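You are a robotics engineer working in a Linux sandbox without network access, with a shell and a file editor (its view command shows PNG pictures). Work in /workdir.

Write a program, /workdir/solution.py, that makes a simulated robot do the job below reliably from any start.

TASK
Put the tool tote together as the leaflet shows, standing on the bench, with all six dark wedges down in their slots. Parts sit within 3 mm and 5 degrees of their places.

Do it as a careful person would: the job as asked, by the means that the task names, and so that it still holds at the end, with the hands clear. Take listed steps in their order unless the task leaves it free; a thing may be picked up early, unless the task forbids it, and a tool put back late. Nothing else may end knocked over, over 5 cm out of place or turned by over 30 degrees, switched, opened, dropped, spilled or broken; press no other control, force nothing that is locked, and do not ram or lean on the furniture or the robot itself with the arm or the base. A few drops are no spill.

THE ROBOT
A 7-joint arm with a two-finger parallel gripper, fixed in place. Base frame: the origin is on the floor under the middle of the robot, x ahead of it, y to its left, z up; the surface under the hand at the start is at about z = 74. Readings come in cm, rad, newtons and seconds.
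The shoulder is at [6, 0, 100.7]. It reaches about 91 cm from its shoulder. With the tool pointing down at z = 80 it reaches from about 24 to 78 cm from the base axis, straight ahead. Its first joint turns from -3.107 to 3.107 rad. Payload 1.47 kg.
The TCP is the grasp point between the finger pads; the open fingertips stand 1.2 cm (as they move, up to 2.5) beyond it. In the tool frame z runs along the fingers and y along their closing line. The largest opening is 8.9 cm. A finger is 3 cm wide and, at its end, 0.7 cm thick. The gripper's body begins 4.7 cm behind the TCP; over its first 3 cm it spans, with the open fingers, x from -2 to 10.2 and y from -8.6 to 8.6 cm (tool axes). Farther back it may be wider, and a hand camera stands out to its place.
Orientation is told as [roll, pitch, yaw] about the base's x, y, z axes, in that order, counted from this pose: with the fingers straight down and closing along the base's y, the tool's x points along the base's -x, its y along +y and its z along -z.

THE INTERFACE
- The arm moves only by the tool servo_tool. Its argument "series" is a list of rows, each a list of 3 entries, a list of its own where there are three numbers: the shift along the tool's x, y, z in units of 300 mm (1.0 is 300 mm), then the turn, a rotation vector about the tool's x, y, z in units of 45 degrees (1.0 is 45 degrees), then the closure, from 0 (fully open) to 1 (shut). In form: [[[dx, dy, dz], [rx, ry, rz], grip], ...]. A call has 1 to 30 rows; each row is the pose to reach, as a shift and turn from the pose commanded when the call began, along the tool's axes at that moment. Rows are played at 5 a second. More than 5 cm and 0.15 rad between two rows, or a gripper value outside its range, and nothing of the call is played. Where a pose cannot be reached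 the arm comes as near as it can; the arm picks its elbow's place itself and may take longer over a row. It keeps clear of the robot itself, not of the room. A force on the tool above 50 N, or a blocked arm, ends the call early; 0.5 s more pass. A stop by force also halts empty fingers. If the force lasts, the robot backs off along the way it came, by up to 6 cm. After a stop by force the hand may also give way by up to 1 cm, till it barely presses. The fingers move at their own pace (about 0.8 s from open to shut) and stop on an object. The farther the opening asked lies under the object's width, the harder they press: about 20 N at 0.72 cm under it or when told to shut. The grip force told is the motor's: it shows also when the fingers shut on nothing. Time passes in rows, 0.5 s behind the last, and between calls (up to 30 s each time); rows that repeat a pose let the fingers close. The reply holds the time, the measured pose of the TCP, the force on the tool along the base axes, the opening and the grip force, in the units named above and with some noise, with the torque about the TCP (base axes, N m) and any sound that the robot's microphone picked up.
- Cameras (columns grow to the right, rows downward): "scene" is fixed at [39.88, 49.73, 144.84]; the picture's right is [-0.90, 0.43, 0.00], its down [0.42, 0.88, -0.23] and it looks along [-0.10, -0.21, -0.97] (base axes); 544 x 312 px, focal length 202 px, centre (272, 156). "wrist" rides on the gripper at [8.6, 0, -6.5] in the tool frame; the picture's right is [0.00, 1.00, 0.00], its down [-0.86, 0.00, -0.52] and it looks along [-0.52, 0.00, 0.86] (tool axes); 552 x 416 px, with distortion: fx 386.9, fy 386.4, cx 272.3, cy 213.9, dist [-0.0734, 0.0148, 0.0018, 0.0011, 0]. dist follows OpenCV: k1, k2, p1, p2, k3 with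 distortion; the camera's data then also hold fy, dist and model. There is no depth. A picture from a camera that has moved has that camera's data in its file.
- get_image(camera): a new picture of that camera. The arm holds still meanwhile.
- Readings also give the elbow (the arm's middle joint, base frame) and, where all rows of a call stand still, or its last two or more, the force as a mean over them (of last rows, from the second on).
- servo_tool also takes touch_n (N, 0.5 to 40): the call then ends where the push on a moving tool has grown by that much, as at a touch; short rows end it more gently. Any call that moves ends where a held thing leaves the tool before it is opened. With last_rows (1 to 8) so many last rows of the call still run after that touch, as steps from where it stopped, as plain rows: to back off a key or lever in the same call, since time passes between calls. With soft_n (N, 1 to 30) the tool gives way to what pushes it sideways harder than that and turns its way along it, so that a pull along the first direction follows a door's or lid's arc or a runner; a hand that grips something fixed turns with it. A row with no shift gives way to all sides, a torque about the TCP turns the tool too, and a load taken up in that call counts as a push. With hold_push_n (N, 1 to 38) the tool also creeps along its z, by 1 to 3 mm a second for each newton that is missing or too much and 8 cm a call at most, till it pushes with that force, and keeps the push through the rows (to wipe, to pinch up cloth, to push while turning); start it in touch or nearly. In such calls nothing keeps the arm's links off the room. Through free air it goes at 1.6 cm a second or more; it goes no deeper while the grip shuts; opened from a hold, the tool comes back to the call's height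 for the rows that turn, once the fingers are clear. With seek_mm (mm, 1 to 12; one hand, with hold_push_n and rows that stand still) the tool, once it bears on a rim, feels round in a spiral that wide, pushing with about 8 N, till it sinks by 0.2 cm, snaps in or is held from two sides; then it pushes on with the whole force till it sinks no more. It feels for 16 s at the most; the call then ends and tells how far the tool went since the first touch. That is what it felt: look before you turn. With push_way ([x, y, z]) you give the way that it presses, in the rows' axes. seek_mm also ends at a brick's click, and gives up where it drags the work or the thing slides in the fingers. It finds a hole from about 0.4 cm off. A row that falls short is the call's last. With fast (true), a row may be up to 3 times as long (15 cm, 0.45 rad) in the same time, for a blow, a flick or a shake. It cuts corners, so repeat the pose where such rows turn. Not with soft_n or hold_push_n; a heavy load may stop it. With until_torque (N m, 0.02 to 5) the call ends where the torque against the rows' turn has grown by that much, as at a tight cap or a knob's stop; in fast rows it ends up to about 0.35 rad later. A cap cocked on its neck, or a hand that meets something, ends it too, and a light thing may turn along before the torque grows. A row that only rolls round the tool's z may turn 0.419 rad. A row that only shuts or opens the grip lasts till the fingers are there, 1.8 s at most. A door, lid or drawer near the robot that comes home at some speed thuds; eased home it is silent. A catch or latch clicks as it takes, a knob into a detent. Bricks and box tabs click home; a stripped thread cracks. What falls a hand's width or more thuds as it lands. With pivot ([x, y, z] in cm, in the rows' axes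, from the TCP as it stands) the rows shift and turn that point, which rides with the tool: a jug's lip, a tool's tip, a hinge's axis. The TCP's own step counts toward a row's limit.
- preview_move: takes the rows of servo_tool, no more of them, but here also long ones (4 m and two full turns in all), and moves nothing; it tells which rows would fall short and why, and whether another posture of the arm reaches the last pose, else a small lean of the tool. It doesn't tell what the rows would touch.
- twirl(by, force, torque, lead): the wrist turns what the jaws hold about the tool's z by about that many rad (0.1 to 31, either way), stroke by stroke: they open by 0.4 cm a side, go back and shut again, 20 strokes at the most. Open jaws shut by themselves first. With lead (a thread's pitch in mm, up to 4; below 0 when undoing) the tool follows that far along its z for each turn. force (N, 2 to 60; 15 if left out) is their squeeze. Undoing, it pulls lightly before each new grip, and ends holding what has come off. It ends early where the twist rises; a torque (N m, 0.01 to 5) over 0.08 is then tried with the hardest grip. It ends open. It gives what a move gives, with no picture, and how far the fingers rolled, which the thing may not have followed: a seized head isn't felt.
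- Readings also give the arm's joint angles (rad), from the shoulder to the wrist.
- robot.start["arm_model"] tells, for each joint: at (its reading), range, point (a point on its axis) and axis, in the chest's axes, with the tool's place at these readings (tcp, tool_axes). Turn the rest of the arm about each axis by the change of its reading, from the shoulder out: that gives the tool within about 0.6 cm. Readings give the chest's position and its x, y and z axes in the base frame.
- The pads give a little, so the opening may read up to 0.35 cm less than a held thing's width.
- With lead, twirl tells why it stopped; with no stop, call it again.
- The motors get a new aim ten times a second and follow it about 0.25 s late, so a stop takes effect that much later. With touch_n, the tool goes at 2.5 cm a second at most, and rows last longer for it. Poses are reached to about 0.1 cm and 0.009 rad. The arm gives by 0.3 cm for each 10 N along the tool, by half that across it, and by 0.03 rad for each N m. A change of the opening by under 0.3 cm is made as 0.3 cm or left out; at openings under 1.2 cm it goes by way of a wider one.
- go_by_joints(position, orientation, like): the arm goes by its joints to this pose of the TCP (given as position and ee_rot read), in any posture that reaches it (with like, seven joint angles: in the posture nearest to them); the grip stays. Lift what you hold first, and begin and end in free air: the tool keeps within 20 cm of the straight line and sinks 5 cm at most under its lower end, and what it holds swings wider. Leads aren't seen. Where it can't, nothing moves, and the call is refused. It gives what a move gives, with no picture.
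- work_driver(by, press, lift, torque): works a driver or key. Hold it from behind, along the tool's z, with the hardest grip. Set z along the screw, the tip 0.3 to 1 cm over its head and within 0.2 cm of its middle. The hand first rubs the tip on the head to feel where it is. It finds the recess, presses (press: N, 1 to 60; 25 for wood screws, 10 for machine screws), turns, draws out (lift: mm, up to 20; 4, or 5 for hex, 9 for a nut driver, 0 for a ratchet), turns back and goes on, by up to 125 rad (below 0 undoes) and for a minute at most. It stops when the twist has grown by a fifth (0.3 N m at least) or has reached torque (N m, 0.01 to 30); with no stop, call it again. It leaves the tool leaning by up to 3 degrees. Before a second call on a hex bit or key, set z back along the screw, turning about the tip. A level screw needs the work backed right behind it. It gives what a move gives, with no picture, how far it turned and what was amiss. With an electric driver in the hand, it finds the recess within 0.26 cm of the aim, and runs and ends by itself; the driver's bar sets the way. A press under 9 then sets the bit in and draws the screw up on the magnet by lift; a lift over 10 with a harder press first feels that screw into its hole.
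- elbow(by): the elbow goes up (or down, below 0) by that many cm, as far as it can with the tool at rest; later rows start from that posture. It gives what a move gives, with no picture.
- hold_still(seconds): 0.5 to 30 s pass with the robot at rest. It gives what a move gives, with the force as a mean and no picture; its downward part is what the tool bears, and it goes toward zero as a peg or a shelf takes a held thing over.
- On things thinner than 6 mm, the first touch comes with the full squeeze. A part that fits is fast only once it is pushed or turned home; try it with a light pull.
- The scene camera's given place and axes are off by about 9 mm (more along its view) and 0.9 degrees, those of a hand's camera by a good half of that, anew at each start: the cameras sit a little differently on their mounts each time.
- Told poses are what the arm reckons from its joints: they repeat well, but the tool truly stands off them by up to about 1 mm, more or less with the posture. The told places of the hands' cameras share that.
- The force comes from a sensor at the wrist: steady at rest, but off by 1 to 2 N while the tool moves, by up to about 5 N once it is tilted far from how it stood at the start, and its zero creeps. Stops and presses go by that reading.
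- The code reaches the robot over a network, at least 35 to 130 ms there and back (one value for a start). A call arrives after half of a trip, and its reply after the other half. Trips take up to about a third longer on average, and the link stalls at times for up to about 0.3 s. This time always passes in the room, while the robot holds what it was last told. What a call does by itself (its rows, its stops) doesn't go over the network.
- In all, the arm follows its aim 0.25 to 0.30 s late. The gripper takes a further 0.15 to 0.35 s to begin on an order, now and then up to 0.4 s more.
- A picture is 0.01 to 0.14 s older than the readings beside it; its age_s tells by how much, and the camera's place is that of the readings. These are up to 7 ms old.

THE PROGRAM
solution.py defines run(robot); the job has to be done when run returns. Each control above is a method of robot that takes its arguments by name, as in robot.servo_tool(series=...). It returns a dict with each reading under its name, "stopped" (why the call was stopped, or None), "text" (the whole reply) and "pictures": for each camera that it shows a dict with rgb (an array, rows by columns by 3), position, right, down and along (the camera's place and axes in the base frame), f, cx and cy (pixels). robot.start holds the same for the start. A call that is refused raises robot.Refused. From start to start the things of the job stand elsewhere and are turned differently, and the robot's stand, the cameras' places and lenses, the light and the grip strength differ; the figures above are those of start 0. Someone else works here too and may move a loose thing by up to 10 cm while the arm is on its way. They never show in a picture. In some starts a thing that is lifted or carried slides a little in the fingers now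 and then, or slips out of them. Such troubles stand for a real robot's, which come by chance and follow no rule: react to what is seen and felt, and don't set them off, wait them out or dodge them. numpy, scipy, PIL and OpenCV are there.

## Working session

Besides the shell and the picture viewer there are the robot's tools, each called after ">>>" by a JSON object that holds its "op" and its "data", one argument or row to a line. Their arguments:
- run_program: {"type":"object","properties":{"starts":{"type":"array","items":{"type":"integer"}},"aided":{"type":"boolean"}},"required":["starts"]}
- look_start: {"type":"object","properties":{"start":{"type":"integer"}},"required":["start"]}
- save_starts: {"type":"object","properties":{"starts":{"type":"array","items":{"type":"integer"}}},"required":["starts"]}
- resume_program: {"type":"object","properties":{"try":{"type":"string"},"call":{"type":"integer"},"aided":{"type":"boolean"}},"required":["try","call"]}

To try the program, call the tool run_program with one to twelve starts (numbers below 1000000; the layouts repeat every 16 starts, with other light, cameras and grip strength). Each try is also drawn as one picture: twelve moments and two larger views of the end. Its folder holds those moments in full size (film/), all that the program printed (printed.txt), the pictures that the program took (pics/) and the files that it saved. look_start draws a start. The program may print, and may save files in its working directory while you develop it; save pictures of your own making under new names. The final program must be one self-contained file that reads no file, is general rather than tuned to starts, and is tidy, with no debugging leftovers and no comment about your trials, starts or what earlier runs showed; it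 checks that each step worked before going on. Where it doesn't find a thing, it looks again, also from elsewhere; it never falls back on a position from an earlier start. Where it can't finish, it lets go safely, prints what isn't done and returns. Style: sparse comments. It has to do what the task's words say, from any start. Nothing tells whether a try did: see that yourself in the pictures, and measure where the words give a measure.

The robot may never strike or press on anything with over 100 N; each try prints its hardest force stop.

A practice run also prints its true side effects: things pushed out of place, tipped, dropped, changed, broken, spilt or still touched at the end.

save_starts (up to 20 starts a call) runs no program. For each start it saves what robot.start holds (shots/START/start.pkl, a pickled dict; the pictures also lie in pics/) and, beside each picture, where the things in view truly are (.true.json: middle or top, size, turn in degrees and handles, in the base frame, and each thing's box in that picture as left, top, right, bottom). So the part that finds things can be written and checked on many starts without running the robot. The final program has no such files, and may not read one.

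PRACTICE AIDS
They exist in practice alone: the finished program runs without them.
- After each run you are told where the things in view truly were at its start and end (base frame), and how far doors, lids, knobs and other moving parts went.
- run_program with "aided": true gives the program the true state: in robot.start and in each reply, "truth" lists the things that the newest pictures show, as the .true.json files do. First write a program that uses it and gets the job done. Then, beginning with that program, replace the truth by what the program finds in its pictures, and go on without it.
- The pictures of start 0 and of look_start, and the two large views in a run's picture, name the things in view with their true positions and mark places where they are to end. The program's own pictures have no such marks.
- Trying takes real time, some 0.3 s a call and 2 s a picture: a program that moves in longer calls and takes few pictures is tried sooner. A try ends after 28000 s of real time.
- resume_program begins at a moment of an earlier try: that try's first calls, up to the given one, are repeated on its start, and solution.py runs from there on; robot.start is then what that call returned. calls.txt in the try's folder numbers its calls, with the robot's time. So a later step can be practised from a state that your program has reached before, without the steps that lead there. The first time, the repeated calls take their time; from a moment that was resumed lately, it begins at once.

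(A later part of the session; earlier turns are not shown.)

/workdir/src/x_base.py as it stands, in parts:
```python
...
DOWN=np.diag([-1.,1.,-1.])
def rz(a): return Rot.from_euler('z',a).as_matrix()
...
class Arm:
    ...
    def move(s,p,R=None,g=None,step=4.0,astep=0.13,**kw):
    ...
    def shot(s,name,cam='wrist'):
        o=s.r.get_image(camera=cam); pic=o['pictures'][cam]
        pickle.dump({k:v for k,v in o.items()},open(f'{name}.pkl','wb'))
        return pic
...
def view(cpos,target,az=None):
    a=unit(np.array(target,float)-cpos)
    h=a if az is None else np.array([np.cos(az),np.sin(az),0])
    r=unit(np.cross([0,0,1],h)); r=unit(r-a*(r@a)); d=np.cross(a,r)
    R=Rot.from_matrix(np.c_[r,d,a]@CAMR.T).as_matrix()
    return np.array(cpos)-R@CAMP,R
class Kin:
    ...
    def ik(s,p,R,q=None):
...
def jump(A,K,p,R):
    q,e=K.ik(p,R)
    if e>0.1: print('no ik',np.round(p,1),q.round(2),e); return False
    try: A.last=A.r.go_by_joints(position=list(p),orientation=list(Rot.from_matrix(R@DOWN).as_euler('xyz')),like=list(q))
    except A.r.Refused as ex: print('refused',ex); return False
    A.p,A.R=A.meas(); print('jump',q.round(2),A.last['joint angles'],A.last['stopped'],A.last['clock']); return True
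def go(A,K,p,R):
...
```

>>> {"op": "run_program", "data": {
  "starts": [14],
  "aided": true
}}

```text
start 14: the program ran to its end; ended at 184 s after 116 calls; force stops 0; side effects: none; picture: runs/004_start14/film.png
truly, at the start (base frame, cm): tote bottom middle [46.8, 26.7, 76.0], turned 136.0 degrees; tote end middle [38.6, 53.4, 82.2], turned -39.0 degrees; tote end middle [61.6, 11.8, 82.2], turned 126.0 degrees; grooved side middle [30.0, 54.0, 76.7], turned 51.0 degrees; grooved side middle [68.1, 7.3, 76.7], turned 30.0 degrees; tote divider middle [14.8, 42.5, 76.0], turned 100.0 degrees; tote divider middle [51.7, 6.8, 76.0], turned 137.0 degrees; handle bar middle [56.3, 34.6, 74.8], turned 133.0 degrees; tusk wedge middle [44.1, 9.3, 76.1], turned 178.0 degrees; tusk wedge middle [29.3, 39.6, 76.1], turned -73.0 degrees; tusk wedge middle [33.6, 25.7, 76.1], turned -41.0 degrees; tusk wedge middle [17.8, 27.2, 76.1], turned -49.0 degrees; tusk wedge middle [36.3, 19.3, 76.1], turned 169.0 degrees; tusk wedge middle [43.8, 16.8, 76.1], turned 41.0 degrees; key stand middle [32.7, 15.7, 75.4], turned -45.0 degrees; leaflet middle [69.9, 41.1, 87.3], turned -46.0 degrees
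truly, at the end (base frame, cm): tote bottom middle [46.8, 26.7, 76.0], turned 136.0 degrees; tote end middle [38.6, 53.4, 82.2], turned -39.0 degrees; tote end middle [61.6, 11.8, 82.2], turned 126.0 degrees; grooved side middle [30.0, 54.0, 76.7], turned 51.0 degrees; grooved side middle [68.1, 7.3, 76.7], turned 30.0 degrees; tote divider middle [14.8, 42.5, 76.0], turned 100.0 degrees; tote divider middle [51.7, 6.8, 76.0], turned 137.0 degrees; handle bar middle [56.3, 34.6, 74.8], turned 133.0 degrees; tusk wedge middle [44.1, 9.3, 76.1], turned 178.0 degrees; tusk wedge middle [29.3, 39.6, 76.1], turned -73.0 degrees; tusk wedge middle [33.6, 25.7, 76.1], turned -41.0 degrees; tusk wedge middle [17.8, 27.2, 76.1], turned -49.0 degrees; tusk wedge middle [36.3, 19.3, 76.1], turned 169.0 degrees; tusk wedge middle [43.8, 16.8, 76.1], turned 41.0 degrees; key stand middle [32.7, 15.7, 75.4], turned -45.0 degrees
ote end2', 'grooved side3', 'grooved side4', 'tote divider5', 'tote divider6', 'handle bar7', 'tusk wedge8', 'tusk wedge9', 'tusk wedge10', 'tusk wedge11', 'tusk wedge12', 'tusk wedge13', 'key stand14', 'leaflet15']
go [ 0.7   0.47 -0.    1.3  -0.19  1.79  2.7 ] [0.67, 0.464, 0.038, 1.304, -0.204, 1.787, 2.712]
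go [ 0.42 -0.27 -0.    2.3   0.05  1.06  2.4 ] [0.482, -0.271, -0.056, 2.297, 0.033, 1.066, 2.416]
go [0.29 0.25 0.   1.7  0.14 1.26 1.01] [0.407, 0.257, -0.127, 1.702, 0.176, 1.269, 0.99]
go [ 0.61  0.32  0.    1.58  0.    1.22 -0.18] [0.494, 0.318, 0.136, 1.583, -0.04, 1.223, -0.152]
go [ 0.9   0.03 -0.    2.   -0.17  1.13 -1.4 ] [0.552, 0.031, 0.358, 2.0, -0.18, 1.136, -1.389]
go [ 0.75 -0.41  0.    2.47 -0.1   0.96 -2.51] [0.606, -0.417, 0.133, 2.473, -0.03, 0.953, -2.571]
go [ 0.06 -0.04 -0.    2.11  0.45  1.16  1.25] [-0.033, -0.038, 0.094, 2.11, 0.454, 1.162, 1.255]
go [0.63 0.63 0.01 1.2  0.49 1.46 1.23] [0.412, 0.653, 0.354, 1.215, 0.286, 1.41, 1.33]
go [0.88 0.53 0.   1.26 0.07 1.35 1.54] [0.702, 0.539, 0.255, 1.262, -0.063, 1.353, 1.616]
go [0.76 0.21 0.   1.83 0.36 1.   1.8 ] [0.548, 0.215, 0.234, 1.831, 0.302, 0.988, 1.843]
skip endA 3
go [ 1.26  0.77 -0.01  0.89 -0.47  1.67  1.93] [1.183, 0.766, 0.157, 0.89, -0.571, 1.695, 1.976]
skip endA 5
go [ 1.11  0.6   0.    1.13  0.02  1.4  -1.35] [0.639, 0.737, 0.822, 1.107, -0.49, 1.484, -1.107]
skip endA 7
go [ 1.19  0.11 -0.    1.95 -0.21  0.92 -2.28] [0.049, 0.298, 1.251, 1.932, -0.552, 1.011, -2.039]
skip endA 9
go [ 1.38  0.66 -0.    1.11 -0.21  1.5  -1.06] [0.967, 0.763, 0.742, 1.08, -0.668, 1.618, -0.846]
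go [ 0.94  0.36  0.    1.63  0.5   1.17 -1.71] [0.082, 0.627, 1.124, 1.649, -0.122, 1.093, -1.321]
skip sideA 2
go [ 0.66 -0.69 -0.03  2.71  0.61  1.24  1.26] [-0.082, -0.82, 0.548, 2.658, 0.911, 1.585, 0.955]
go [ 1.02 -0.11 -0.    2.14  0.14  1.59  0.27] [0.119, -0.166, 0.852, 2.131, 0.23, 1.62, 0.168]
go [ 1.49 -0.28  0.01  2.33 -0.35  1.47 -0.69] [0.545, -0.452, 0.848, 2.342, -0.082, 1.396, -0.972]
go [ 1.53 -0.91  0.03  2.84 -0.51  1.07 -1.73] [1.147, -0.981, 0.367, 2.861, -0.154, 0.972, -2.025]
go [ 1.44 -0.35  0.01  2.37 -0.28  1.38  2.39] [1.124, -0.374, 0.29, 2.382, -0.183, 1.353, 2.297]
go [ 1.16  0.07 -0.    1.95  0.28  1.32  0.89] [1.098, 0.066, 0.058, 1.946, 0.281, 1.328, 0.885]
go [ 1.15 -0.24 -0.    2.33  0.38  1.    1.64] [1.072, -0.239, 0.066, 2.325, 0.403, 1.007, 1.627]
go [ 1.65 -0.19  0.01  2.3  -0.53  1.06  1.75] [1.211, -0.218, 0.414, 2.306, -0.428, 1.016, 1.669]
```

```bash
cd /workdir; head -3 runs/004_start14/printed.txt | cut -c1-250; cat > tmp/sheet.py <<'E'
import sys,pickle,cv2,numpy as np
# usage: sheet.py rundir cols scale names...
d,cols,sc=sys.argv[1],int(sys.argv[2]),float(sys.argv[3]); ims=[]
for n in sys.argv[4:]:
    try: o=pickle.load(open(f'{d}/{n}.pkl','rb'))
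    except Exception: continue
    im=cv2.resize(o['pictures']['wrist']['rgb'][::-1,::-1,::-1],None,fx=sc,fy=sc,interpolation=cv2.INTER_CUBIC); cv2.putText(im,n,(5,20),0,0.6,(0,255,255),1); ims.append(im)
while len(ims)%cols: ims.append(ims[0]*0)
cv2.imwrite('tmp/v.png',np.vstack([np.hstack(ims[i:i+cols]) for i in range(0,len(ims),cols)]))
E
python3 tmp/sheet.py runs/004_start14 3 1.1 bot_0 bot_2 bot_3 bot_6 endA_0 endA_1 endA_4 endA_6 endA_8
```

```text
jump [ 0.51 -0.21 -0.    1.83 -0.    1.53  2.45] [0.565, -0.211, -0.051, 1.826, -0.012, 1.525, 2.459] None 7.9
['tote bottom0', 'tote end1', 'tote end2', 'grooved side3', 'grooved side4', 'tote divider5', 'tote divider6', 'handle bar7', 'tusk wedge8', 'tusk wedge9', 'tusk wedge10', 'tusk wedge11', 'tusk wedge12', 'tusk wedge13', 'key stand14', 'leaflet15']
go [ 0.7   0.47 -0.    1.3  -0.19  1.79  2.7 ] [0.67, 0.464, 0.038, 1.304, -0.204, 1.787, 2.712]
```

View /workdir/tmp/v.png

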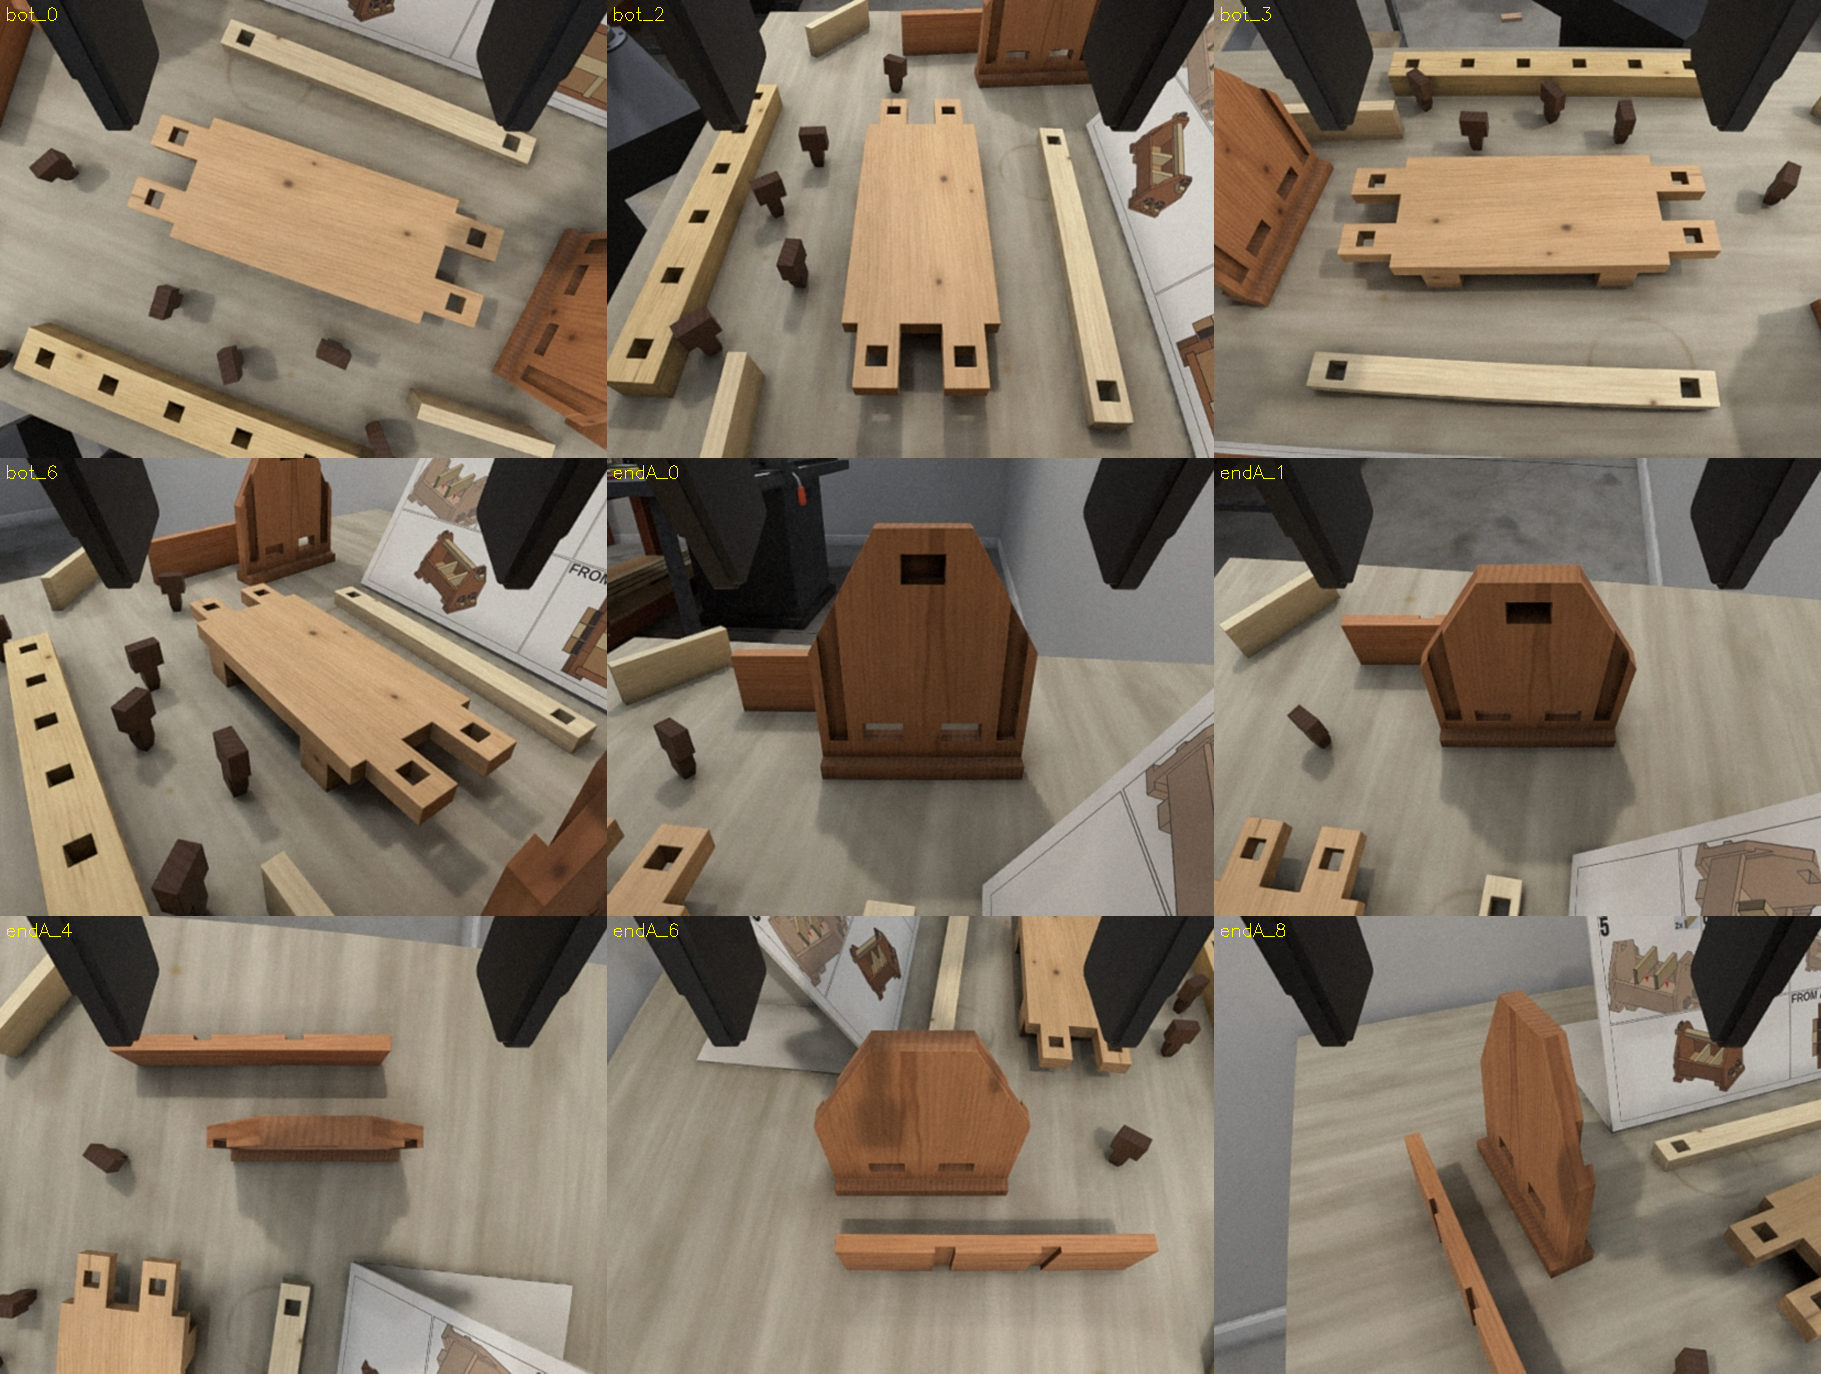

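```bash
cd /workdir; cat > tmp/crop.py <<'E'
import sys,pickle,cv2,numpy as np
# crop.py rundir cols  name:x0:y0:x1:y1 (upright picture coords) ...
d,cols=sys.argv[1],int(sys.argv[2]); ims=[]; S=int(1500/cols)
for a in sys.argv[3:]:
    n,*b=a.split(':'); x0,y0,w=map(int,b)
    o=pickle.load(open(f'{d}/{n}.pkl','rb')); im=o['pictures']['wrist']['rgb'][::-1,::-1,::-1][y0:y0+w,x0:x0+w]
    im=(255*(im/255.)**0.65).astype(np.uint8)
    im=cv2.resize(im,(S,S),interpolation=cv2.INTER_CUBIC); cv2.putText(im,n,(5,20),0,0.6,(0,255,255),1); ims.append(im)
while len(ims)%cols: ims.append(ims[0]*0)
cv2.imwrite('tmp/v.png',np.vstack([np.hstack(ims[i:i+cols]) for i in range(0,len(ims),cols)]))
E
python3 tmp/crop.py runs/004_start14 3 endA_0:160:50:250 endA_6:170:70:230 endA_8:160:60:280 wedge_0:200:130:170 wedge_1:200:130:170 wedge_2:200:130:170
```

```text
(no output)
```

View /workdir/tmp/v.png

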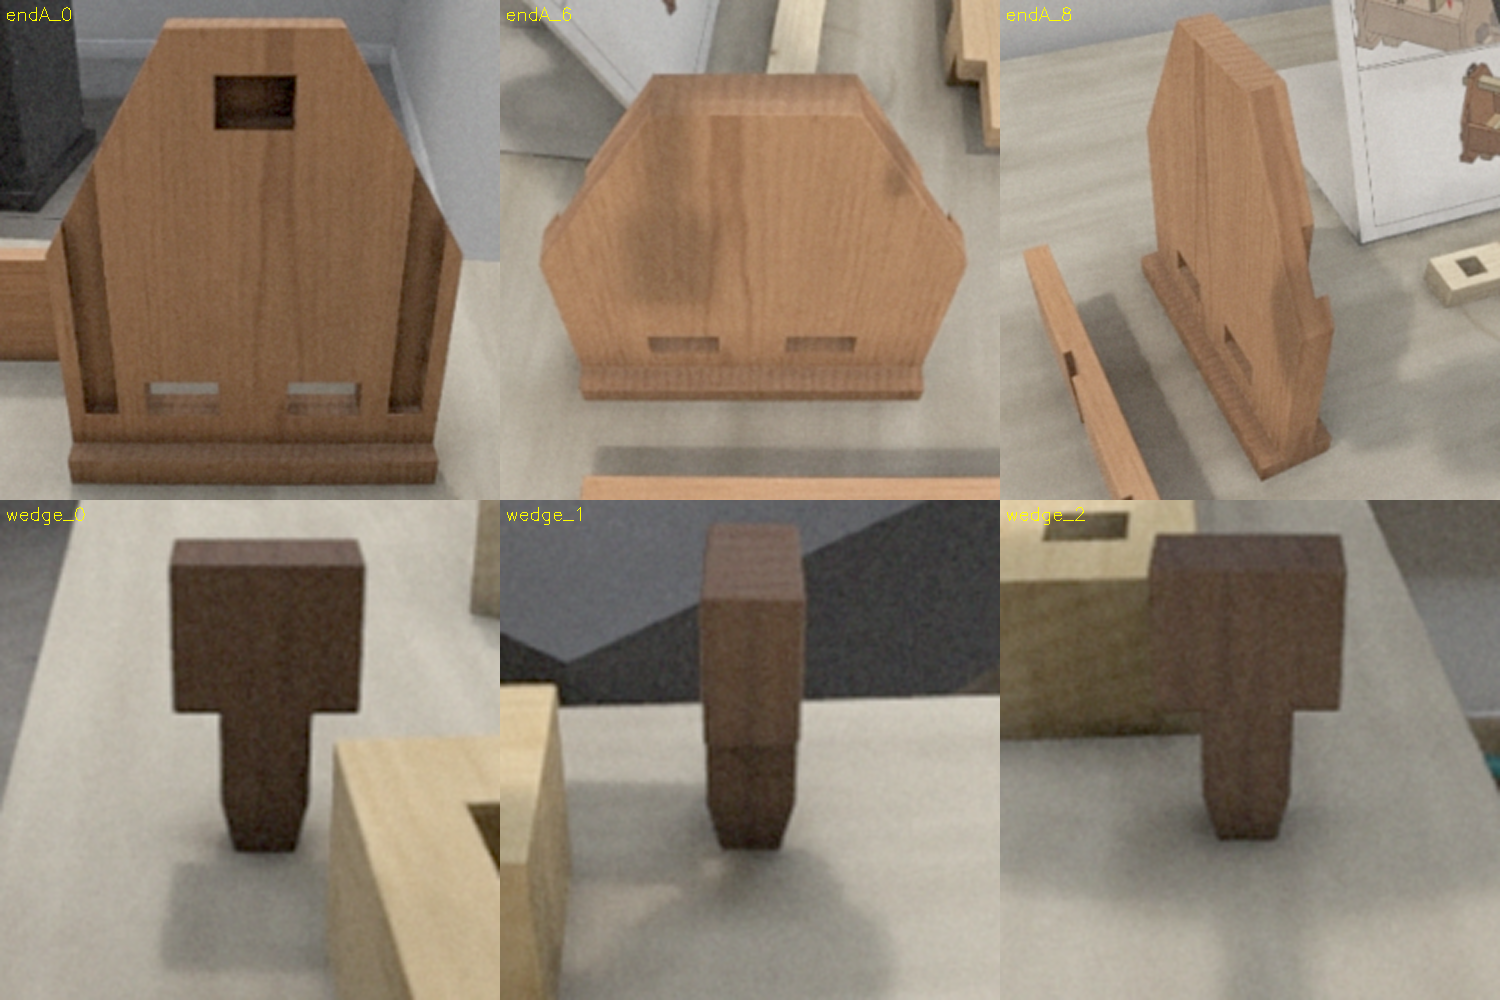

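```bash
cd /workdir; cat > tmp/e3.py <<'E'
def run(robot):
    A=Arm(robot); K=Kin(robot.start)
    A.move([42,5,112])
    jump(A,K,np.array([42,5,112.]),rz(1.2)@DOWN)
    def orbit(name,c,views):
        for k,(az,el,d) in enumerate(views):
            az,el=np.radians([az,el]); a=np.array([np.cos(az)*np.cos(el),np.sin(az)*np.cos(el),-np.sin(el)])
            p,R=view(np.array(c)-a*d,c,az)
            if K.ik(p,R)[1]>0.1: print('skip',name,k); continue
            if A.p[2]<97: A.move([A.p[0],A.p[1],97])
            hp=np.array([p[0],p[1],max(p[2],97)])
            if go(A,K,hp,R) and A.move(p): A.shot(f'{name}_{k}')
    orbit('endR',[51,-30.4,83],[(90,45,26),(60,35,26),(120,60,28),(288,30,26),(288,50,26),(260,45,27)])
    orbit('endL',[51,15.3,83],[(271,45,26),(300,35,26),(91,30,26),(91,50,26),(60,45,27),(120,45,27)])
    orbit('sideL',[38.1,23,77],[(266,50,22),(266,85,22),(86,50,22),(86,85,22)])
    orbit('bot',[53.1,-9.2,76],[(117,85,30),(27,35,30),(207,60,30),(297,50,30)])
    c=np.array([53.1,-9.2,77])+rz(np.radians(117))@[11,0,0]
    orbit('ten',c,[(117,85,18),(117,50,18),(207,60,18),(40,40,20)])
    orbit('han',[38.6,-20,75],[(90,85,28),(180,70,28),(270,50,28),(10,50,28)])
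    orbit('hen',[38.8,-9,75],[(90,85,17),(180,60,17),(270,50,17)])
    A.move([A.p[0],A.p[1],105])
    orbit('room',[35,-50,90],[(290,25,50),(250,25,50),(220,25,40),(270,5,50),(240,5,45)])
    for g in (0,.2,.4,.6,.7,.8,.9,1):
        A.move(A.p,g=g); A.move(A.p,g=g); print(g,A.last['opening'],A.last['gripper_force'])
    orbit('x',[45,0,74],[(90,60,40)])
    for g in (1,.85,.7,.5,.25,0):
        A.move(A.p,g=g); A.move(A.p,g=g); print(g,A.last['opening'],A.last['gripper_force']); A.shot(f'g{g}'); A.shot(f'gs{g}','scene')
E
cat src/x_base.py tmp/e3.py > solution.py
```

```text
(no output)
```

>>> {"op": "run_program", "data": {
  "starts": [9],
  "aided": true
}}

```text
start 9: the program ran to its end; ended at 323 s after 222 calls; force stops 0; side effects: none; picture: runs/005_start9/film.png
truly, at the start (base frame, cm): tote bottom middle [53.1, -9.2, 76.0], turned 117.0 degrees; tote end middle [51.0, 15.3, 82.2], turned -89.0 degrees; tote end middle [51.0, -30.4, 82.2], turned 108.0 degrees; grooved side middle [38.1, 23.0, 76.7], turned -4.0 degrees; grooved side middle [54.0, -39.4, 76.7], turned -1.0 degrees; tote divider middle [47.5, 9.4, 76.0], turned 14.0 degrees; tote divider middle [50.8, -43.9, 76.0], turned 16.0 degrees; handle bar middle [38.6, -20.0, 74.8], turned -91.0 degrees; tusk wedge middle [32.8, 15.0, 76.1], turned -46.0 degrees; tusk wedge middle [39.1, 9.6, 76.1], turned 137.0 degrees; tusk wedge middle [28.5, -35.9, 76.1], turned 124.0 degrees; tusk wedge middle [34.1, -18.4, 76.1], turned -144.0 degrees; tusk wedge middle [34.3, 10.5, 76.1], turned 82.0 degrees; tusk wedge middle [35.5, -44.8, 76.1], turned -35.0 degrees
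truly, at the end (base frame, cm): tote bottom middle [53.1, -9.2, 76.0], turned 117.0 degrees; tote end middle [51.0, 15.3, 82.2], turned -89.0 degrees; tote end middle [51.0, -30.4, 82.2], turned 108.0 degrees; grooved side middle [38.1, 23.0, 76.7], turned -4.0 degrees; grooved side middle [54.0, -39.4, 76.7], turned -1.0 degrees; tote divider middle [47.5, 9.4, 76.0], turned 14.0 degrees; tote divider middle [50.8, -43.9, 76.0], turned 16.0 degrees; handle bar middle [38.6, -20.0, 74.8], turned -91.0 degrees; tusk wedge middle [32.8, 15.0, 76.1], turned -46.0 degrees; tusk wedge middle [39.1, 9.6, 76.1], turned 137.0 degrees; tusk wedge middle [28.5, -35.9, 76.1], turned 124.0 degrees; tusk wedge middle [34.1, -18.4, 76.1], turned -144.0 degrees; tusk wedge middle [34.3, 10.5, 76.1], turned 82.0 degrees; tusk wedge middle [35.5, -44.8, 76.1], turned -35.0 degrees; key stand middle [29.2, -7.0, 75.4], turned -90.0 degrees; leaflet middle [77.9, -10.4, 87.3], turned -91.0 degrees
, -0.11, 2.566, 0.475, 0.883, -1.395]
go [ 0.45 -0.41 -0.    2.46  0.15  1.02  2.02] [-0.127, -0.469, 0.511, 2.438, 0.421, 1.089, 1.799]
go [ 0.84  0.1   0.    1.91 -0.28  1.51  2.55] [-0.051, 0.166, 0.941, 1.894, -0.377, 1.548, 2.639]
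go [-0.   -0.15  0.    2.28 -0.54  0.86  1.43] [-0.475, -0.164, 0.452, 2.292, -0.449, 0.829, 1.361]
go [-0.59 -0.46 -0.01  2.55  0.47  0.89  1.81] [-0.665, -0.457, 0.059, 2.552, 0.508, 0.906, 1.778]
go [-0.12  0.19  0.    1.8   0.01  1.13 -0.6 ] [-0.267, 0.201, 0.157, 1.792, -0.019, 1.138, -0.571]
go [ 0.05 -0.19  0.    2.25 -0.17  1.02 -1.9 ] [-0.173, -0.188, 0.215, 2.251, -0.113, 1.018, -1.941]
go [ 0.29 -0.27  0.01  2.38 -0.53  1.02  1.68] [-0.661, -0.445, 0.878, 2.4, -0.122, 0.908, 1.361]
go [-0.09 -0.07 -0.    2.1   0.14  1.2   0.95] [-0.653, -0.075, 0.545, 2.093, 0.178, 1.204, 0.92]
go [ 0.02 -0.16 -0.    2.21  0.01  1.07 -0.46] [-0.527, -0.182, 0.513, 2.208, 0.112, 1.073, -0.538]
go [-0.18 -0.45 -0.01  2.54  0.33  0.87  2.06] [-0.897, -0.55, 0.621, 2.499, 0.702, 1.037, 1.775]
go [-0.28 -0.44  0.01  2.53 -0.53  0.99  1.58] [-1.035, -0.586, 0.695, 2.553, -0.07, 0.881, 1.222]
go [-0.57 -0.34 -0.    2.43  0.13  0.9  -0.64] [-0.599, -0.34, 0.028, 2.426, 0.148, 0.899, -0.651]
go [-0.25 -0.46  0.    2.48 -0.17  1.08 -1.75] [-0.298, -0.459, 0.04, 2.487, -0.143, 1.08, -1.763]
go [-0.8  -0.58 -0.    2.58  0.14  1.06  2.1 ] [-1.318, -0.646, 0.442, 2.567, 0.436, 1.145, 1.845]
go [ 0.11 -0.45  0.01  2.51 -0.49  1.19  1.9 ] [-0.651, -0.6, 0.675, 2.534, -0.105, 1.073, 1.562]
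go [-0.27 -0.46 -0.    2.48  0.01  1.11 -0.27] [-0.271, -0.457, -0.002, 2.473, 0.01, 1.108, -0.272]
go [-0.14 -0.48  0.    2.5  -0.17  1.11 -1.63] [0.005, -0.482, -0.122, 2.494, -0.23, 1.121, -1.573]
go [-0.5  -1.26  0.04  2.66 -0.36  1.3  -2.38] [-0.037, -1.271, -0.134, 2.627, -0.654, 1.51, -2.063]
go [-0.1  -0.07  0.    1.81 -0.57  1.57 -1.27] [-0.175, -0.066, 0.07, 1.806, -0.562, 1.567, -1.274]
go [-0.38  0.68 -0.01  0.87 -0.53  1.85 -1.16] [-0.335, 0.677, -0.094, 0.888, -0.478, 1.831, -1.182]
go [ 0.24 -0.47  0.04  2.66 -0.89  1.4  -0.93] [0.049, -0.482, 0.208, 2.665, -0.838, 1.333, -0.969]
go [-0.05  0.4  -0.    1.69 -0.8   1.6  -0.88] [-0.113, 0.398, 0.075, 1.691, -0.819, 1.614, -0.871]
0 8.88 0.0
0.2 7.08 0.1
0.4 5.28 0.0
0.6 3.6 0.0
0.7 2.67 0.1
0.8 1.81 0.0
0.9 0.8 0.1
1 0.0 22.0
go [-0.28 -0.24  0.    2.15 -0.02  1.23  1.3 ] [-0.225, -0.248, -0.047, 2.152, -0.033, 1.23, 1.318]
1 0.0 22.6
0.85 1.27 0.0
0.7 2.67 0.0
0.5 4.48 0.1
0.25 6.68 0.1
0 8.88 0.0
```

```bash
cd /workdir; grep -c SHORT runs/005_start9/printed.txt; python3 tmp/sheet.py runs/005_start9 4 0.8 endR_0 endR_1 endR_3 endL_0 endL_2 ten_0 ten_1 hen_0 room_0 room_1 room_2 room_4 g1 g0.85 g0.7 g0.5
```

```text
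0
```

View /workdir/tmp/v.png

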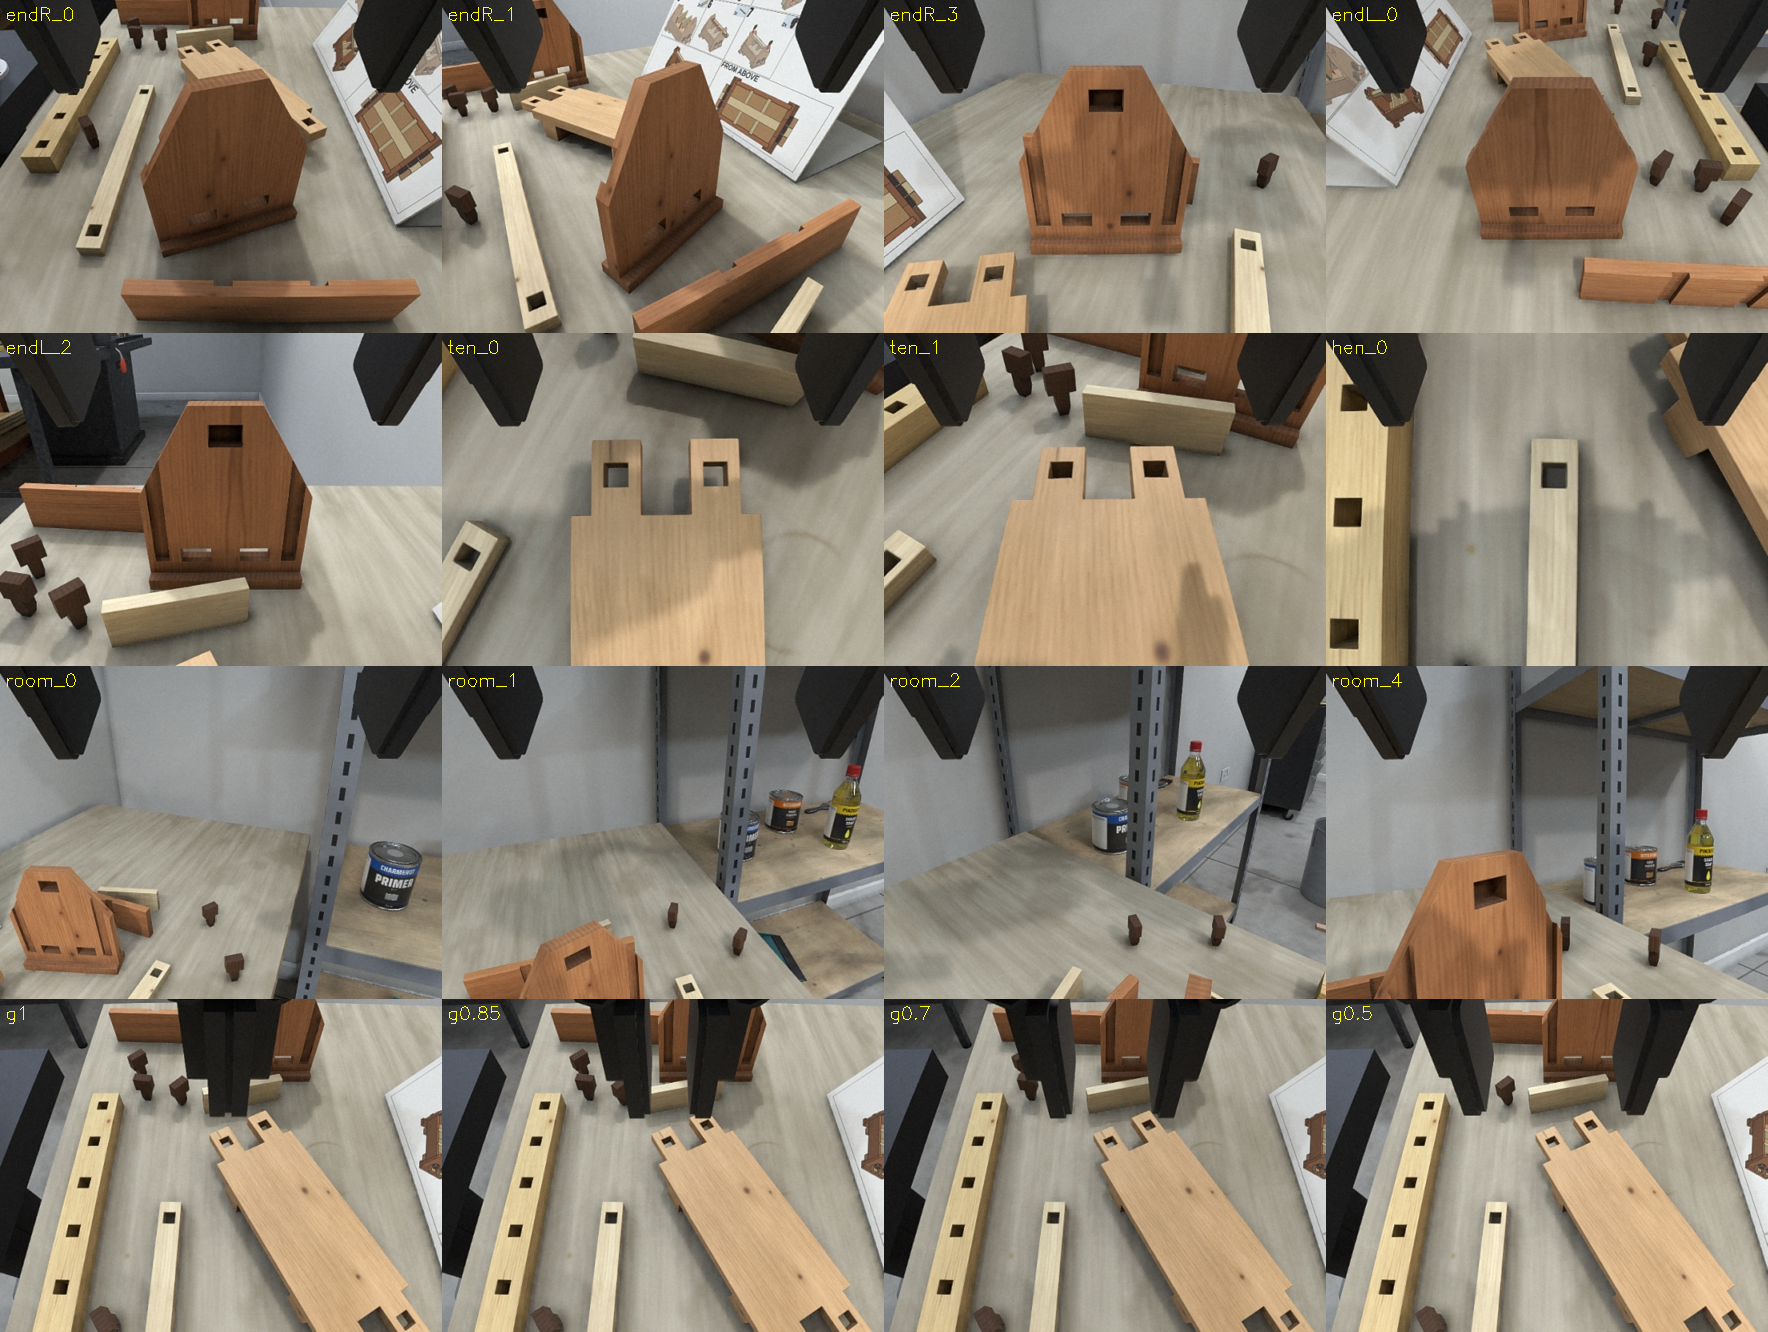

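```bash
cd /workdir; cat > tmp/fitgeo.py <<'E'
import numpy as np, cv2, pickle, glob, json, sys
from scipy.spatial.transform import Rotation as Rot
def rz(a): return Rot.from_euler('z',a).as_matrix()
def box(x0,x1,y0,y1,z0,z1,z2=None):
    z2=z1 if z2 is None else z2
    return np.array([[x0,y0,z0],[x1,y0,z0],[x1,y1,z0],[x0,y1,z0],[x0,y0,z1],[x1,y0,z1],[x1,y1,z2],[x0,y1,z2]],float)
def mir(ps,ax):
    m=np.ones(3); m[ax]=-1; return ps+[p*m for p in ps]
EDG=[(0,1),(1,2),(2,3),(3,0),(4,5),(5,6),(6,7),(7,4),(0,4),(1,5),(2,6),(3,7)]
FAC=[(0,1,2),(4,5,6),(0,1,5),(1,2,6),(2,3,7),(3,0,4)]
P=dict(bl=10.05,bw=4.95,bz0=2.8,bz1=4.0,t0=1.25,t1=3.8,tl=14.0,hx0=11.65,hx1=13.0,hy0=1.85,hy1=3.2,fx0=5.3,fx1=7.7,fw=4.95,
 et=0.9,ew=6.9,eh=16.4,es=9.6,etop=2.4,ft=1.7,fh=1.1,m0=1.15,m1=3.9,mz0=2.7,mz1=4.1,g0=4.9,g1=6.3,gz=2.8,gd=0.6,pw=1.3,pz0=13.2,pz1=15.0,pd=1.5,
 sl=10.45,st=.6,sh=5.4,sg0=2.6,sg1=4.0,sgd=.5,dl=5.35,dt=.6,dh=4.0,
 al=14.,aw=1.2,ah=1.6,ax0=11.65,ax1=13.,ay=.68,wt=.6,ww=1.2,wh=4.2,wn=2.2,ws=.6,wc=.7,wtip=.4,kl=16.2,kw=1.8,kh=2.8,kp=5.4,ks=.7)
def build(P):
    g=type('g',(),P); M={}
    M['bottom']=[box(-g.bl,g.bl,-g.bw,g.bw,g.bz0,g.bz1)]+mir([box(g.fx0,g.fx1,-g.fw,g.fw,0,g.bz0)]+mir([box(g.bl,g.hx0,g.t0,g.t1,g.bz0,g.bz1),box(g.hx1,g.tl,g.t0,g.t1,g.bz0,g.bz1),box(g.hx0,g.hx1,g.t0,g.hy0,g.bz0,g.bz1),box(g.hx0,g.hx1,g.hy1,g.t1,g.bz0,g.bz1)],1),0)
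    roof=lambda y:g.eh-(y-g.etop)*(g.eh-g.es)/(g.ew-g.etop); t=g.et
    M['end']=[box(-g.ft,g.ft,-g.ew,g.ew,0,g.fh),box(-t,t,-g.ew,g.ew,g.fh,g.mz0),box(-t,t,-g.m0,g.m0,g.mz0,g.mz1),box(-t,t,-g.etop,g.etop,g.mz1,g.pz0),box(-t,t,-g.etop,g.etop,g.pz1,g.eh),box(-t,t-g.pd,-g.pw,g.pw,g.pz0,g.pz1)]+mir([
      box(-t,t,g.pw,g.etop,g.pz0,g.pz1),box(-t,t,g.m1,g.g0,g.mz0,g.mz1),box(-t,t,g.etop,g.g0,g.mz1,g.eh,roof(g.g0)),box(-t,t-g.gd,g.g0,g.g1,g.mz0,roof(g.g0),roof(g.g1)),box(t-g.gd,t,g.g0,g.g1,g.mz0-.5,g.gz),box(-t,t,g.g1,g.ew,g.mz0,roof(g.g1),g.es)],1)
    M['side']=[box(-g.sl,g.sl,-g.st,g.st-g.sgd,0,g.sh),box(-g.sg0,g.sg0,g.st-g.sgd,g.st,0,g.sh)]+mir([box(g.sg1,g.sl,g.st-g.sgd,g.st,0,g.sh)],0)
    M['divider']=[box(-g.dl,g.dl,-g.dt,g.dt,0,g.dh)]
    M['handle']=[box(-g.ax0,g.ax0,-g.aw,g.aw,0,g.ah)]+mir([box(g.ax1,g.al,-g.aw,g.aw,0,g.ah)]+mir([box(g.ax0,g.ax1,g.ay,g.aw,0,g.ah)],1),0)
    tip=box(-g.wt,g.wt,-g.ws,g.ws,0,g.wc); tip[:4]=box(-g.wtip,g.wtip,-g.wtip,g.wtip,0,1)[:4]
    M['wedge']=[box(-g.wt,g.wt,-g.ww,g.ww,g.wn,g.wh),box(-g.wt,g.wt,-g.ws,g.ws,g.wc,g.wn),tip]
    xs=[-g.kl]+[(i-2.5)*g.kp+s*g.ks for i in range(6) for s in(-1,1)]+[g.kl]
    M['stand']=mir([box(-g.kl,g.kl,g.ks,g.kw,0,g.kh)],1)+[box(xs[2*i],xs[2*i+1],-g.ks,g.ks,0,g.kh) for i in range(7)]
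    return {k:np.array(v) for k,v in M.items()}
def planes(V):
    N=np.stack([np.cross(V[:,b]-V[:,a],V[:,c]-V[:,a]) for a,b,c in FAC],1); N/=np.linalg.norm(N,axis=2,keepdims=True)
    A=np.stack([V[:,a] for a,_,_ in FAC],1); N*=np.sign(((A-V.mean(1)[:,None])*N).sum(2))[...,None]
    return N,(N*A).sum(2)
def samples(V,sp=.25):
    N,D=planes(V); out=[]; an=(np.arange(24)+.37)*np.pi/12; seen=set()
    for i,v in enumerate(V):
        for a,b in EDG:
            L=np.linalg.norm(v[b]-v[a]); n=max(1,int(L/sp)); T=(v[b]-v[a])/L
            u=np.cross(T,[.3,.5,.8]);u/=np.linalg.norm(u); c=np.outer(np.cos(an),u)+np.outer(np.sin(an),np.cross(T,u))
            for t in (np.arange(n)+.5)/n:
                if min(t,1-t)*L<.12: continue
                p=v[a]+(v[b]-v[a])*t; ins=((np.einsum('pfk,nk->npf',N,p+.01*c)-D)<1e-6).all(2).any(1); f=ins.sum()
                key=tuple(np.round(p/sp*1.3))+tuple(np.round(abs(T),1))
                if 0<f<24 and f!=12 and key not in seen:
                    seen.add(key); o=c[~ins].mean(0); out.append((i,a,b,t,*T,*(o/np.linalg.norm(o))))
    return np.array(out)
def pts(V,S): i,a,b=S[:,:3].T.astype(int); t=S[:,3:4]; return V[i,a]*(1-t)+V[i,b]*t
def hit(N,D,X,C):
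    d=C-X; den=np.einsum('pfk,nk->npf',N,d); num=D-np.einsum('pfk,nk->npf',N,X); den[abs(den)<1e-9]=1e-9; t=num/den
    return (np.where(den<0,t,0).max(2).clip(0)<np.where(den>0,t,1).min(2)).any(1)
class View:
    def __init__(s,pic,name):
        s.name=name; s.rgb=pic['rgb']; s.R=Rot.from_matrix(np.c_[pic['right'],pic['down'],pic['along']]).as_matrix(); s.p=np.array(pic['position']); s.pic=pic
        s.im=cv2.GaussianBlur(s.rgb.astype(np.float32),(0,0),.6)
        dark=(cv2.GaussianBlur(s.rgb,(0,0),1.5).astype(int)); m=((dark.max(2)<62)&(dark[...,0]-dark[...,2]<13)).astype(np.uint8); m[:270]=0
        s.mask=cv2.dilate(cv2.morphologyEx(m,cv2.MORPH_OPEN,np.ones((7,7))),np.ones((11,11)))>0
    def pose(s,h): return s.R@cv2.Rodrigues(h[3:6].copy())[0],s.p+s.R@h[:3]
    def proj(s,X,h,e=np.zeros(6),ki=np.zeros(4)):
        R,p=s.pose(h); c=(X-p-e[:3])@(cv2.Rodrigues(e[3:].copy())[0]@R); z=np.maximum(c[:,2],1); x,y=c[:,0]/z,c[:,1]/z; r2=np.minimum(x*x+y*y,2); k1,k2,p1,p2,k3=s.pic['dist']; k1=k1+ki[3]
        f=1+r2*(k1+r2*k2); xd=x*f+2*p1*x*y+p2*(r2+2*x*x); yd=y*f+p1*(r2+2*y*y)+2*p2*x*y
        return np.c_[s.pic['f']*(1+ki[0])*xd+s.pic['cx']+ki[1],s.pic['fy']*(1+ki[0])*yd+s.pic['cy']+ki[2]]
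def search(v,uv,n,L):
    o=np.arange(-L-1,L+1.01,.5); t=np.c_[-n[:,1],n[:,0]]; pr=0
    for k in(-1.5,0,1.5):
        m=(uv[:,None]+n[:,None]*o[:,None]+k*t[:,None]).astype(np.float32); pr=pr+cv2.remap(v.im,m[...,0],m[...,1],cv2.INTER_LINEAR)/3
    g=np.linalg.norm(pr[:,2:]-pr[:,:-2],axis=2); o=o[1:-1]
    pk=(g[:,1:-1]>g[:,:-2])&(g[:,1:-1]>=g[:,2:]); sc=np.where(pk,g[:,1:-1]*np.exp(-.5*(o[1:-1]/(.6*L))**2),0); j=sc.argmax(1)+1; i=np.arange(len(j))
    a,b,c=g[i,j-1],g[i,j],g[i,j+1]; return o[j]+.25*(a-c)/np.minimum(a-2*b+c,-1e-6),np.where(sc.max(1)>0,b,0)
KIND={'tote bottom':'bottom','tote end':'end','grooved side':'side','tote divider':'divider','handle bar':'handle','tusk wedge':'wedge','key stand':'stand'}
def load(run,start,skip):
    vs=[View(pickle.load(open(f,'rb'))['pictures']['wrist'],f.split('/')[-1][:-4]) for f in sorted(glob.glob(run+'/*.pkl')) if not f.split('/')[-1].startswith(skip)]
    ob=[[KIND[t['name']],np.array([*t['centre'][:2],np.radians(t['yaw'])])] for t in json.load(open(f'shots/{start}/pics/000_scene.true.json'))['things'] if t['name'] in KIND]
    return vs,ob
def fit(vs,ob,h,P,free,L,ki,E,freeE,freeK=False,z0=74.):
    M=build(P); S={k:samples(v) for k,v in M.items()}
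    W=[M[k]@rz(q[2]).T+[q[0],q[1],z0] for k,q in ob]; N,D=planes(np.concatenate(W))
    names=list(free); dM=[build({**P,n:P[n]+1e-4}) for n in names]
    nv=6+3*len(ob)+len(names)+4+6*len(vs); H=np.zeros((nv,nv)); b=np.zeros(nv); oP=6+3*len(ob); oK=oP+len(names); oE=oK+4; st=[]; cnt=np.zeros(len(names))
    for iv,v in enumerate(vs):
        C=v.pose(h)[1]; v.dbg=[]; e=E[iv]
        for io,(k,q) in enumerate(ob):
            R=rz(q[2]); t=np.array([q[0],q[1],z0]); X0=pts(M[k],S[k]); X=X0@R.T+t; uv=v.proj(X,h,e,ki)
            ok=(uv>8).all(1)&(uv<[543,407]).all(1)&((X-C)@v.R[:,2]>5)&(np.linalg.norm(X-C,axis=1)<38)
            ok[ok]=~v.mask[uv[ok,1].astype(int),uv[ok,0].astype(int)]
            if ok.sum()<5: continue
            ok[ok]=~hit(N,D,(X+.02*S[k][:,7:10]@R.T)[ok],C)
            if ok.sum()<5: continue
            s=S[k][ok]; X=X[ok]; uv=uv[ok]; T=v.proj(X+.05*s[:,4:7]@R.T,h,e,ki)-uv; T/=np.linalg.norm(T,axis=1)[:,None]; n=np.c_[T[:,1],-T[:,0]]
            r,g=search(v,uv,n,L); w=np.clip(g/25,0,1)**2/(1+(r/(L/4))**2)**2
            v.dbg.append((uv,uv+n*r[:,None],w)); st.append(np.c_[r,g])
            J=np.zeros((len(r),nv)); f=lambda u:((u-uv)*n).sum(1)/1e-4
            JX=np.stack([f(v.proj(X+1e-4*np.eye(3)[i],h,e,ki)) for i in range(3)],1)
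            for i in range(6): J[:,i]=f(v.proj(X,h+1e-4*np.eye(6)[i],e,ki)); J[:,oE+6*iv+i]=f(v.proj(X,h,e+1e-4*np.eye(6)[i],ki))
            for i in range(4): J[:,oK+i]=f(v.proj(X,h,e,ki+1e-4*np.eye(4)[i]))
            J[:,6+3*io:8+3*io]=JX[:,:2]; J[:,8+3*io]=(JX*np.cross([0,0,1],X-t)).sum(1)
            for i,m in enumerate(dM): J[:,oP+i]=(JX*((pts(m[k],s)-X0[ok])@R.T)).sum(1)/1e-4
            H+=J.T@(J*w[:,None]); b+=J.T@(w*r)
    d=np.r_[np.ones(oP)*1,np.ones(len(names))*300,np.ones(4)*(1 if freeK else 1e12),np.tile([1/.03**2]*3+[1/.0005**2]*3,len(vs))*(10 if freeE else 1e6)]
    b[oE:]-=d[oE:]*E.ravel(); x=np.linalg.solve(H+np.diag(d),b)
    h+=x[:6]; ki+=x[oK:oE]; E+=x[oE:].reshape(-1,6)
    for io,o in enumerate(ob): o[1]=o[1]+x[6+3*io:9+3*io]
    for i,n in enumerate(names): P[n]+=x[oP+i]
    st=np.concatenate(st); st=st[st[:,1]>15]; print(L,len(st),'med',np.median(abs(st[:,0])).round(3),h.round(4),ki.round(4),flush=True)
def draw(vs,names,fn,sc=2):
    ims=[]
    for v in vs:
        if v.name in names:
            im=cv2.resize(v.rgb[...,::-1],None,fx=sc,fy=sc,interpolation=cv2.INTER_CUBIC)
            for uv,_,w in v.dbg:
                for p,ww in zip(uv,w): cv2.circle(im,tuple(((p+.5)*sc-.5).round().astype(int)),1,(0,255,0) if ww>.2 else (255,0,0),-1)
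            ims.append(im[::-1,::-1])
    cv2.imwrite(fn,np.vstack([np.hstack(ims[i:i+2]) for i in range(0,len(ims)-1,2)]))
if __name__=='__main__':
    vs,ob=load('runs/005_start9',9,('room','g')); h=np.zeros(6); ki=np.zeros(4); E=np.zeros((len(vs),6)); ob0=[o[1].copy() for o in ob]
    for L in (14,14,10,10,8,6): 
        fit(vs,ob,h,P,[],L,ki,E,False)
    draw(vs,['endR_3','endL_2','ten_0','bot_1'],'tmp/v.png',1.5)
    pickle.dump((h,ob),open('tmp/h9.pkl','wb'))
E
time python3 tmp/fitgeo.py
```

```text
14 25975 med 4.36 [ 0.0775 -0.0031  0.2343 -0.0031 -0.0008  0.0009] [ 0. -0. -0. -0.]
14 26482 med 3.514 [ 0.1318  0.0215  0.4794 -0.0052 -0.0012  0.0021] [ 0. -0. -0. -0.]
10 25607 med 2.034 [ 0.1647  0.0617  0.6359 -0.0056 -0.0017  0.003 ] [ 0. -0. -0. -0.]
10 25974 med 1.423 [ 0.1763  0.0897  0.737  -0.0057 -0.0018  0.0035] [ 0. -0. -0. -0.]
8 25357 med 1.021 [ 0.1771  0.1061  0.7851 -0.0056 -0.0016  0.0036] [ 0. -0. -0. -0.]
6 24433 med 0.852 [ 0.1744  0.1178  0.8086 -0.0053 -0.0015  0.0036] [ 0. -0. -0. -0.]
real	0m30.237s
user	0m36.982s
sys	0m1.419s
```

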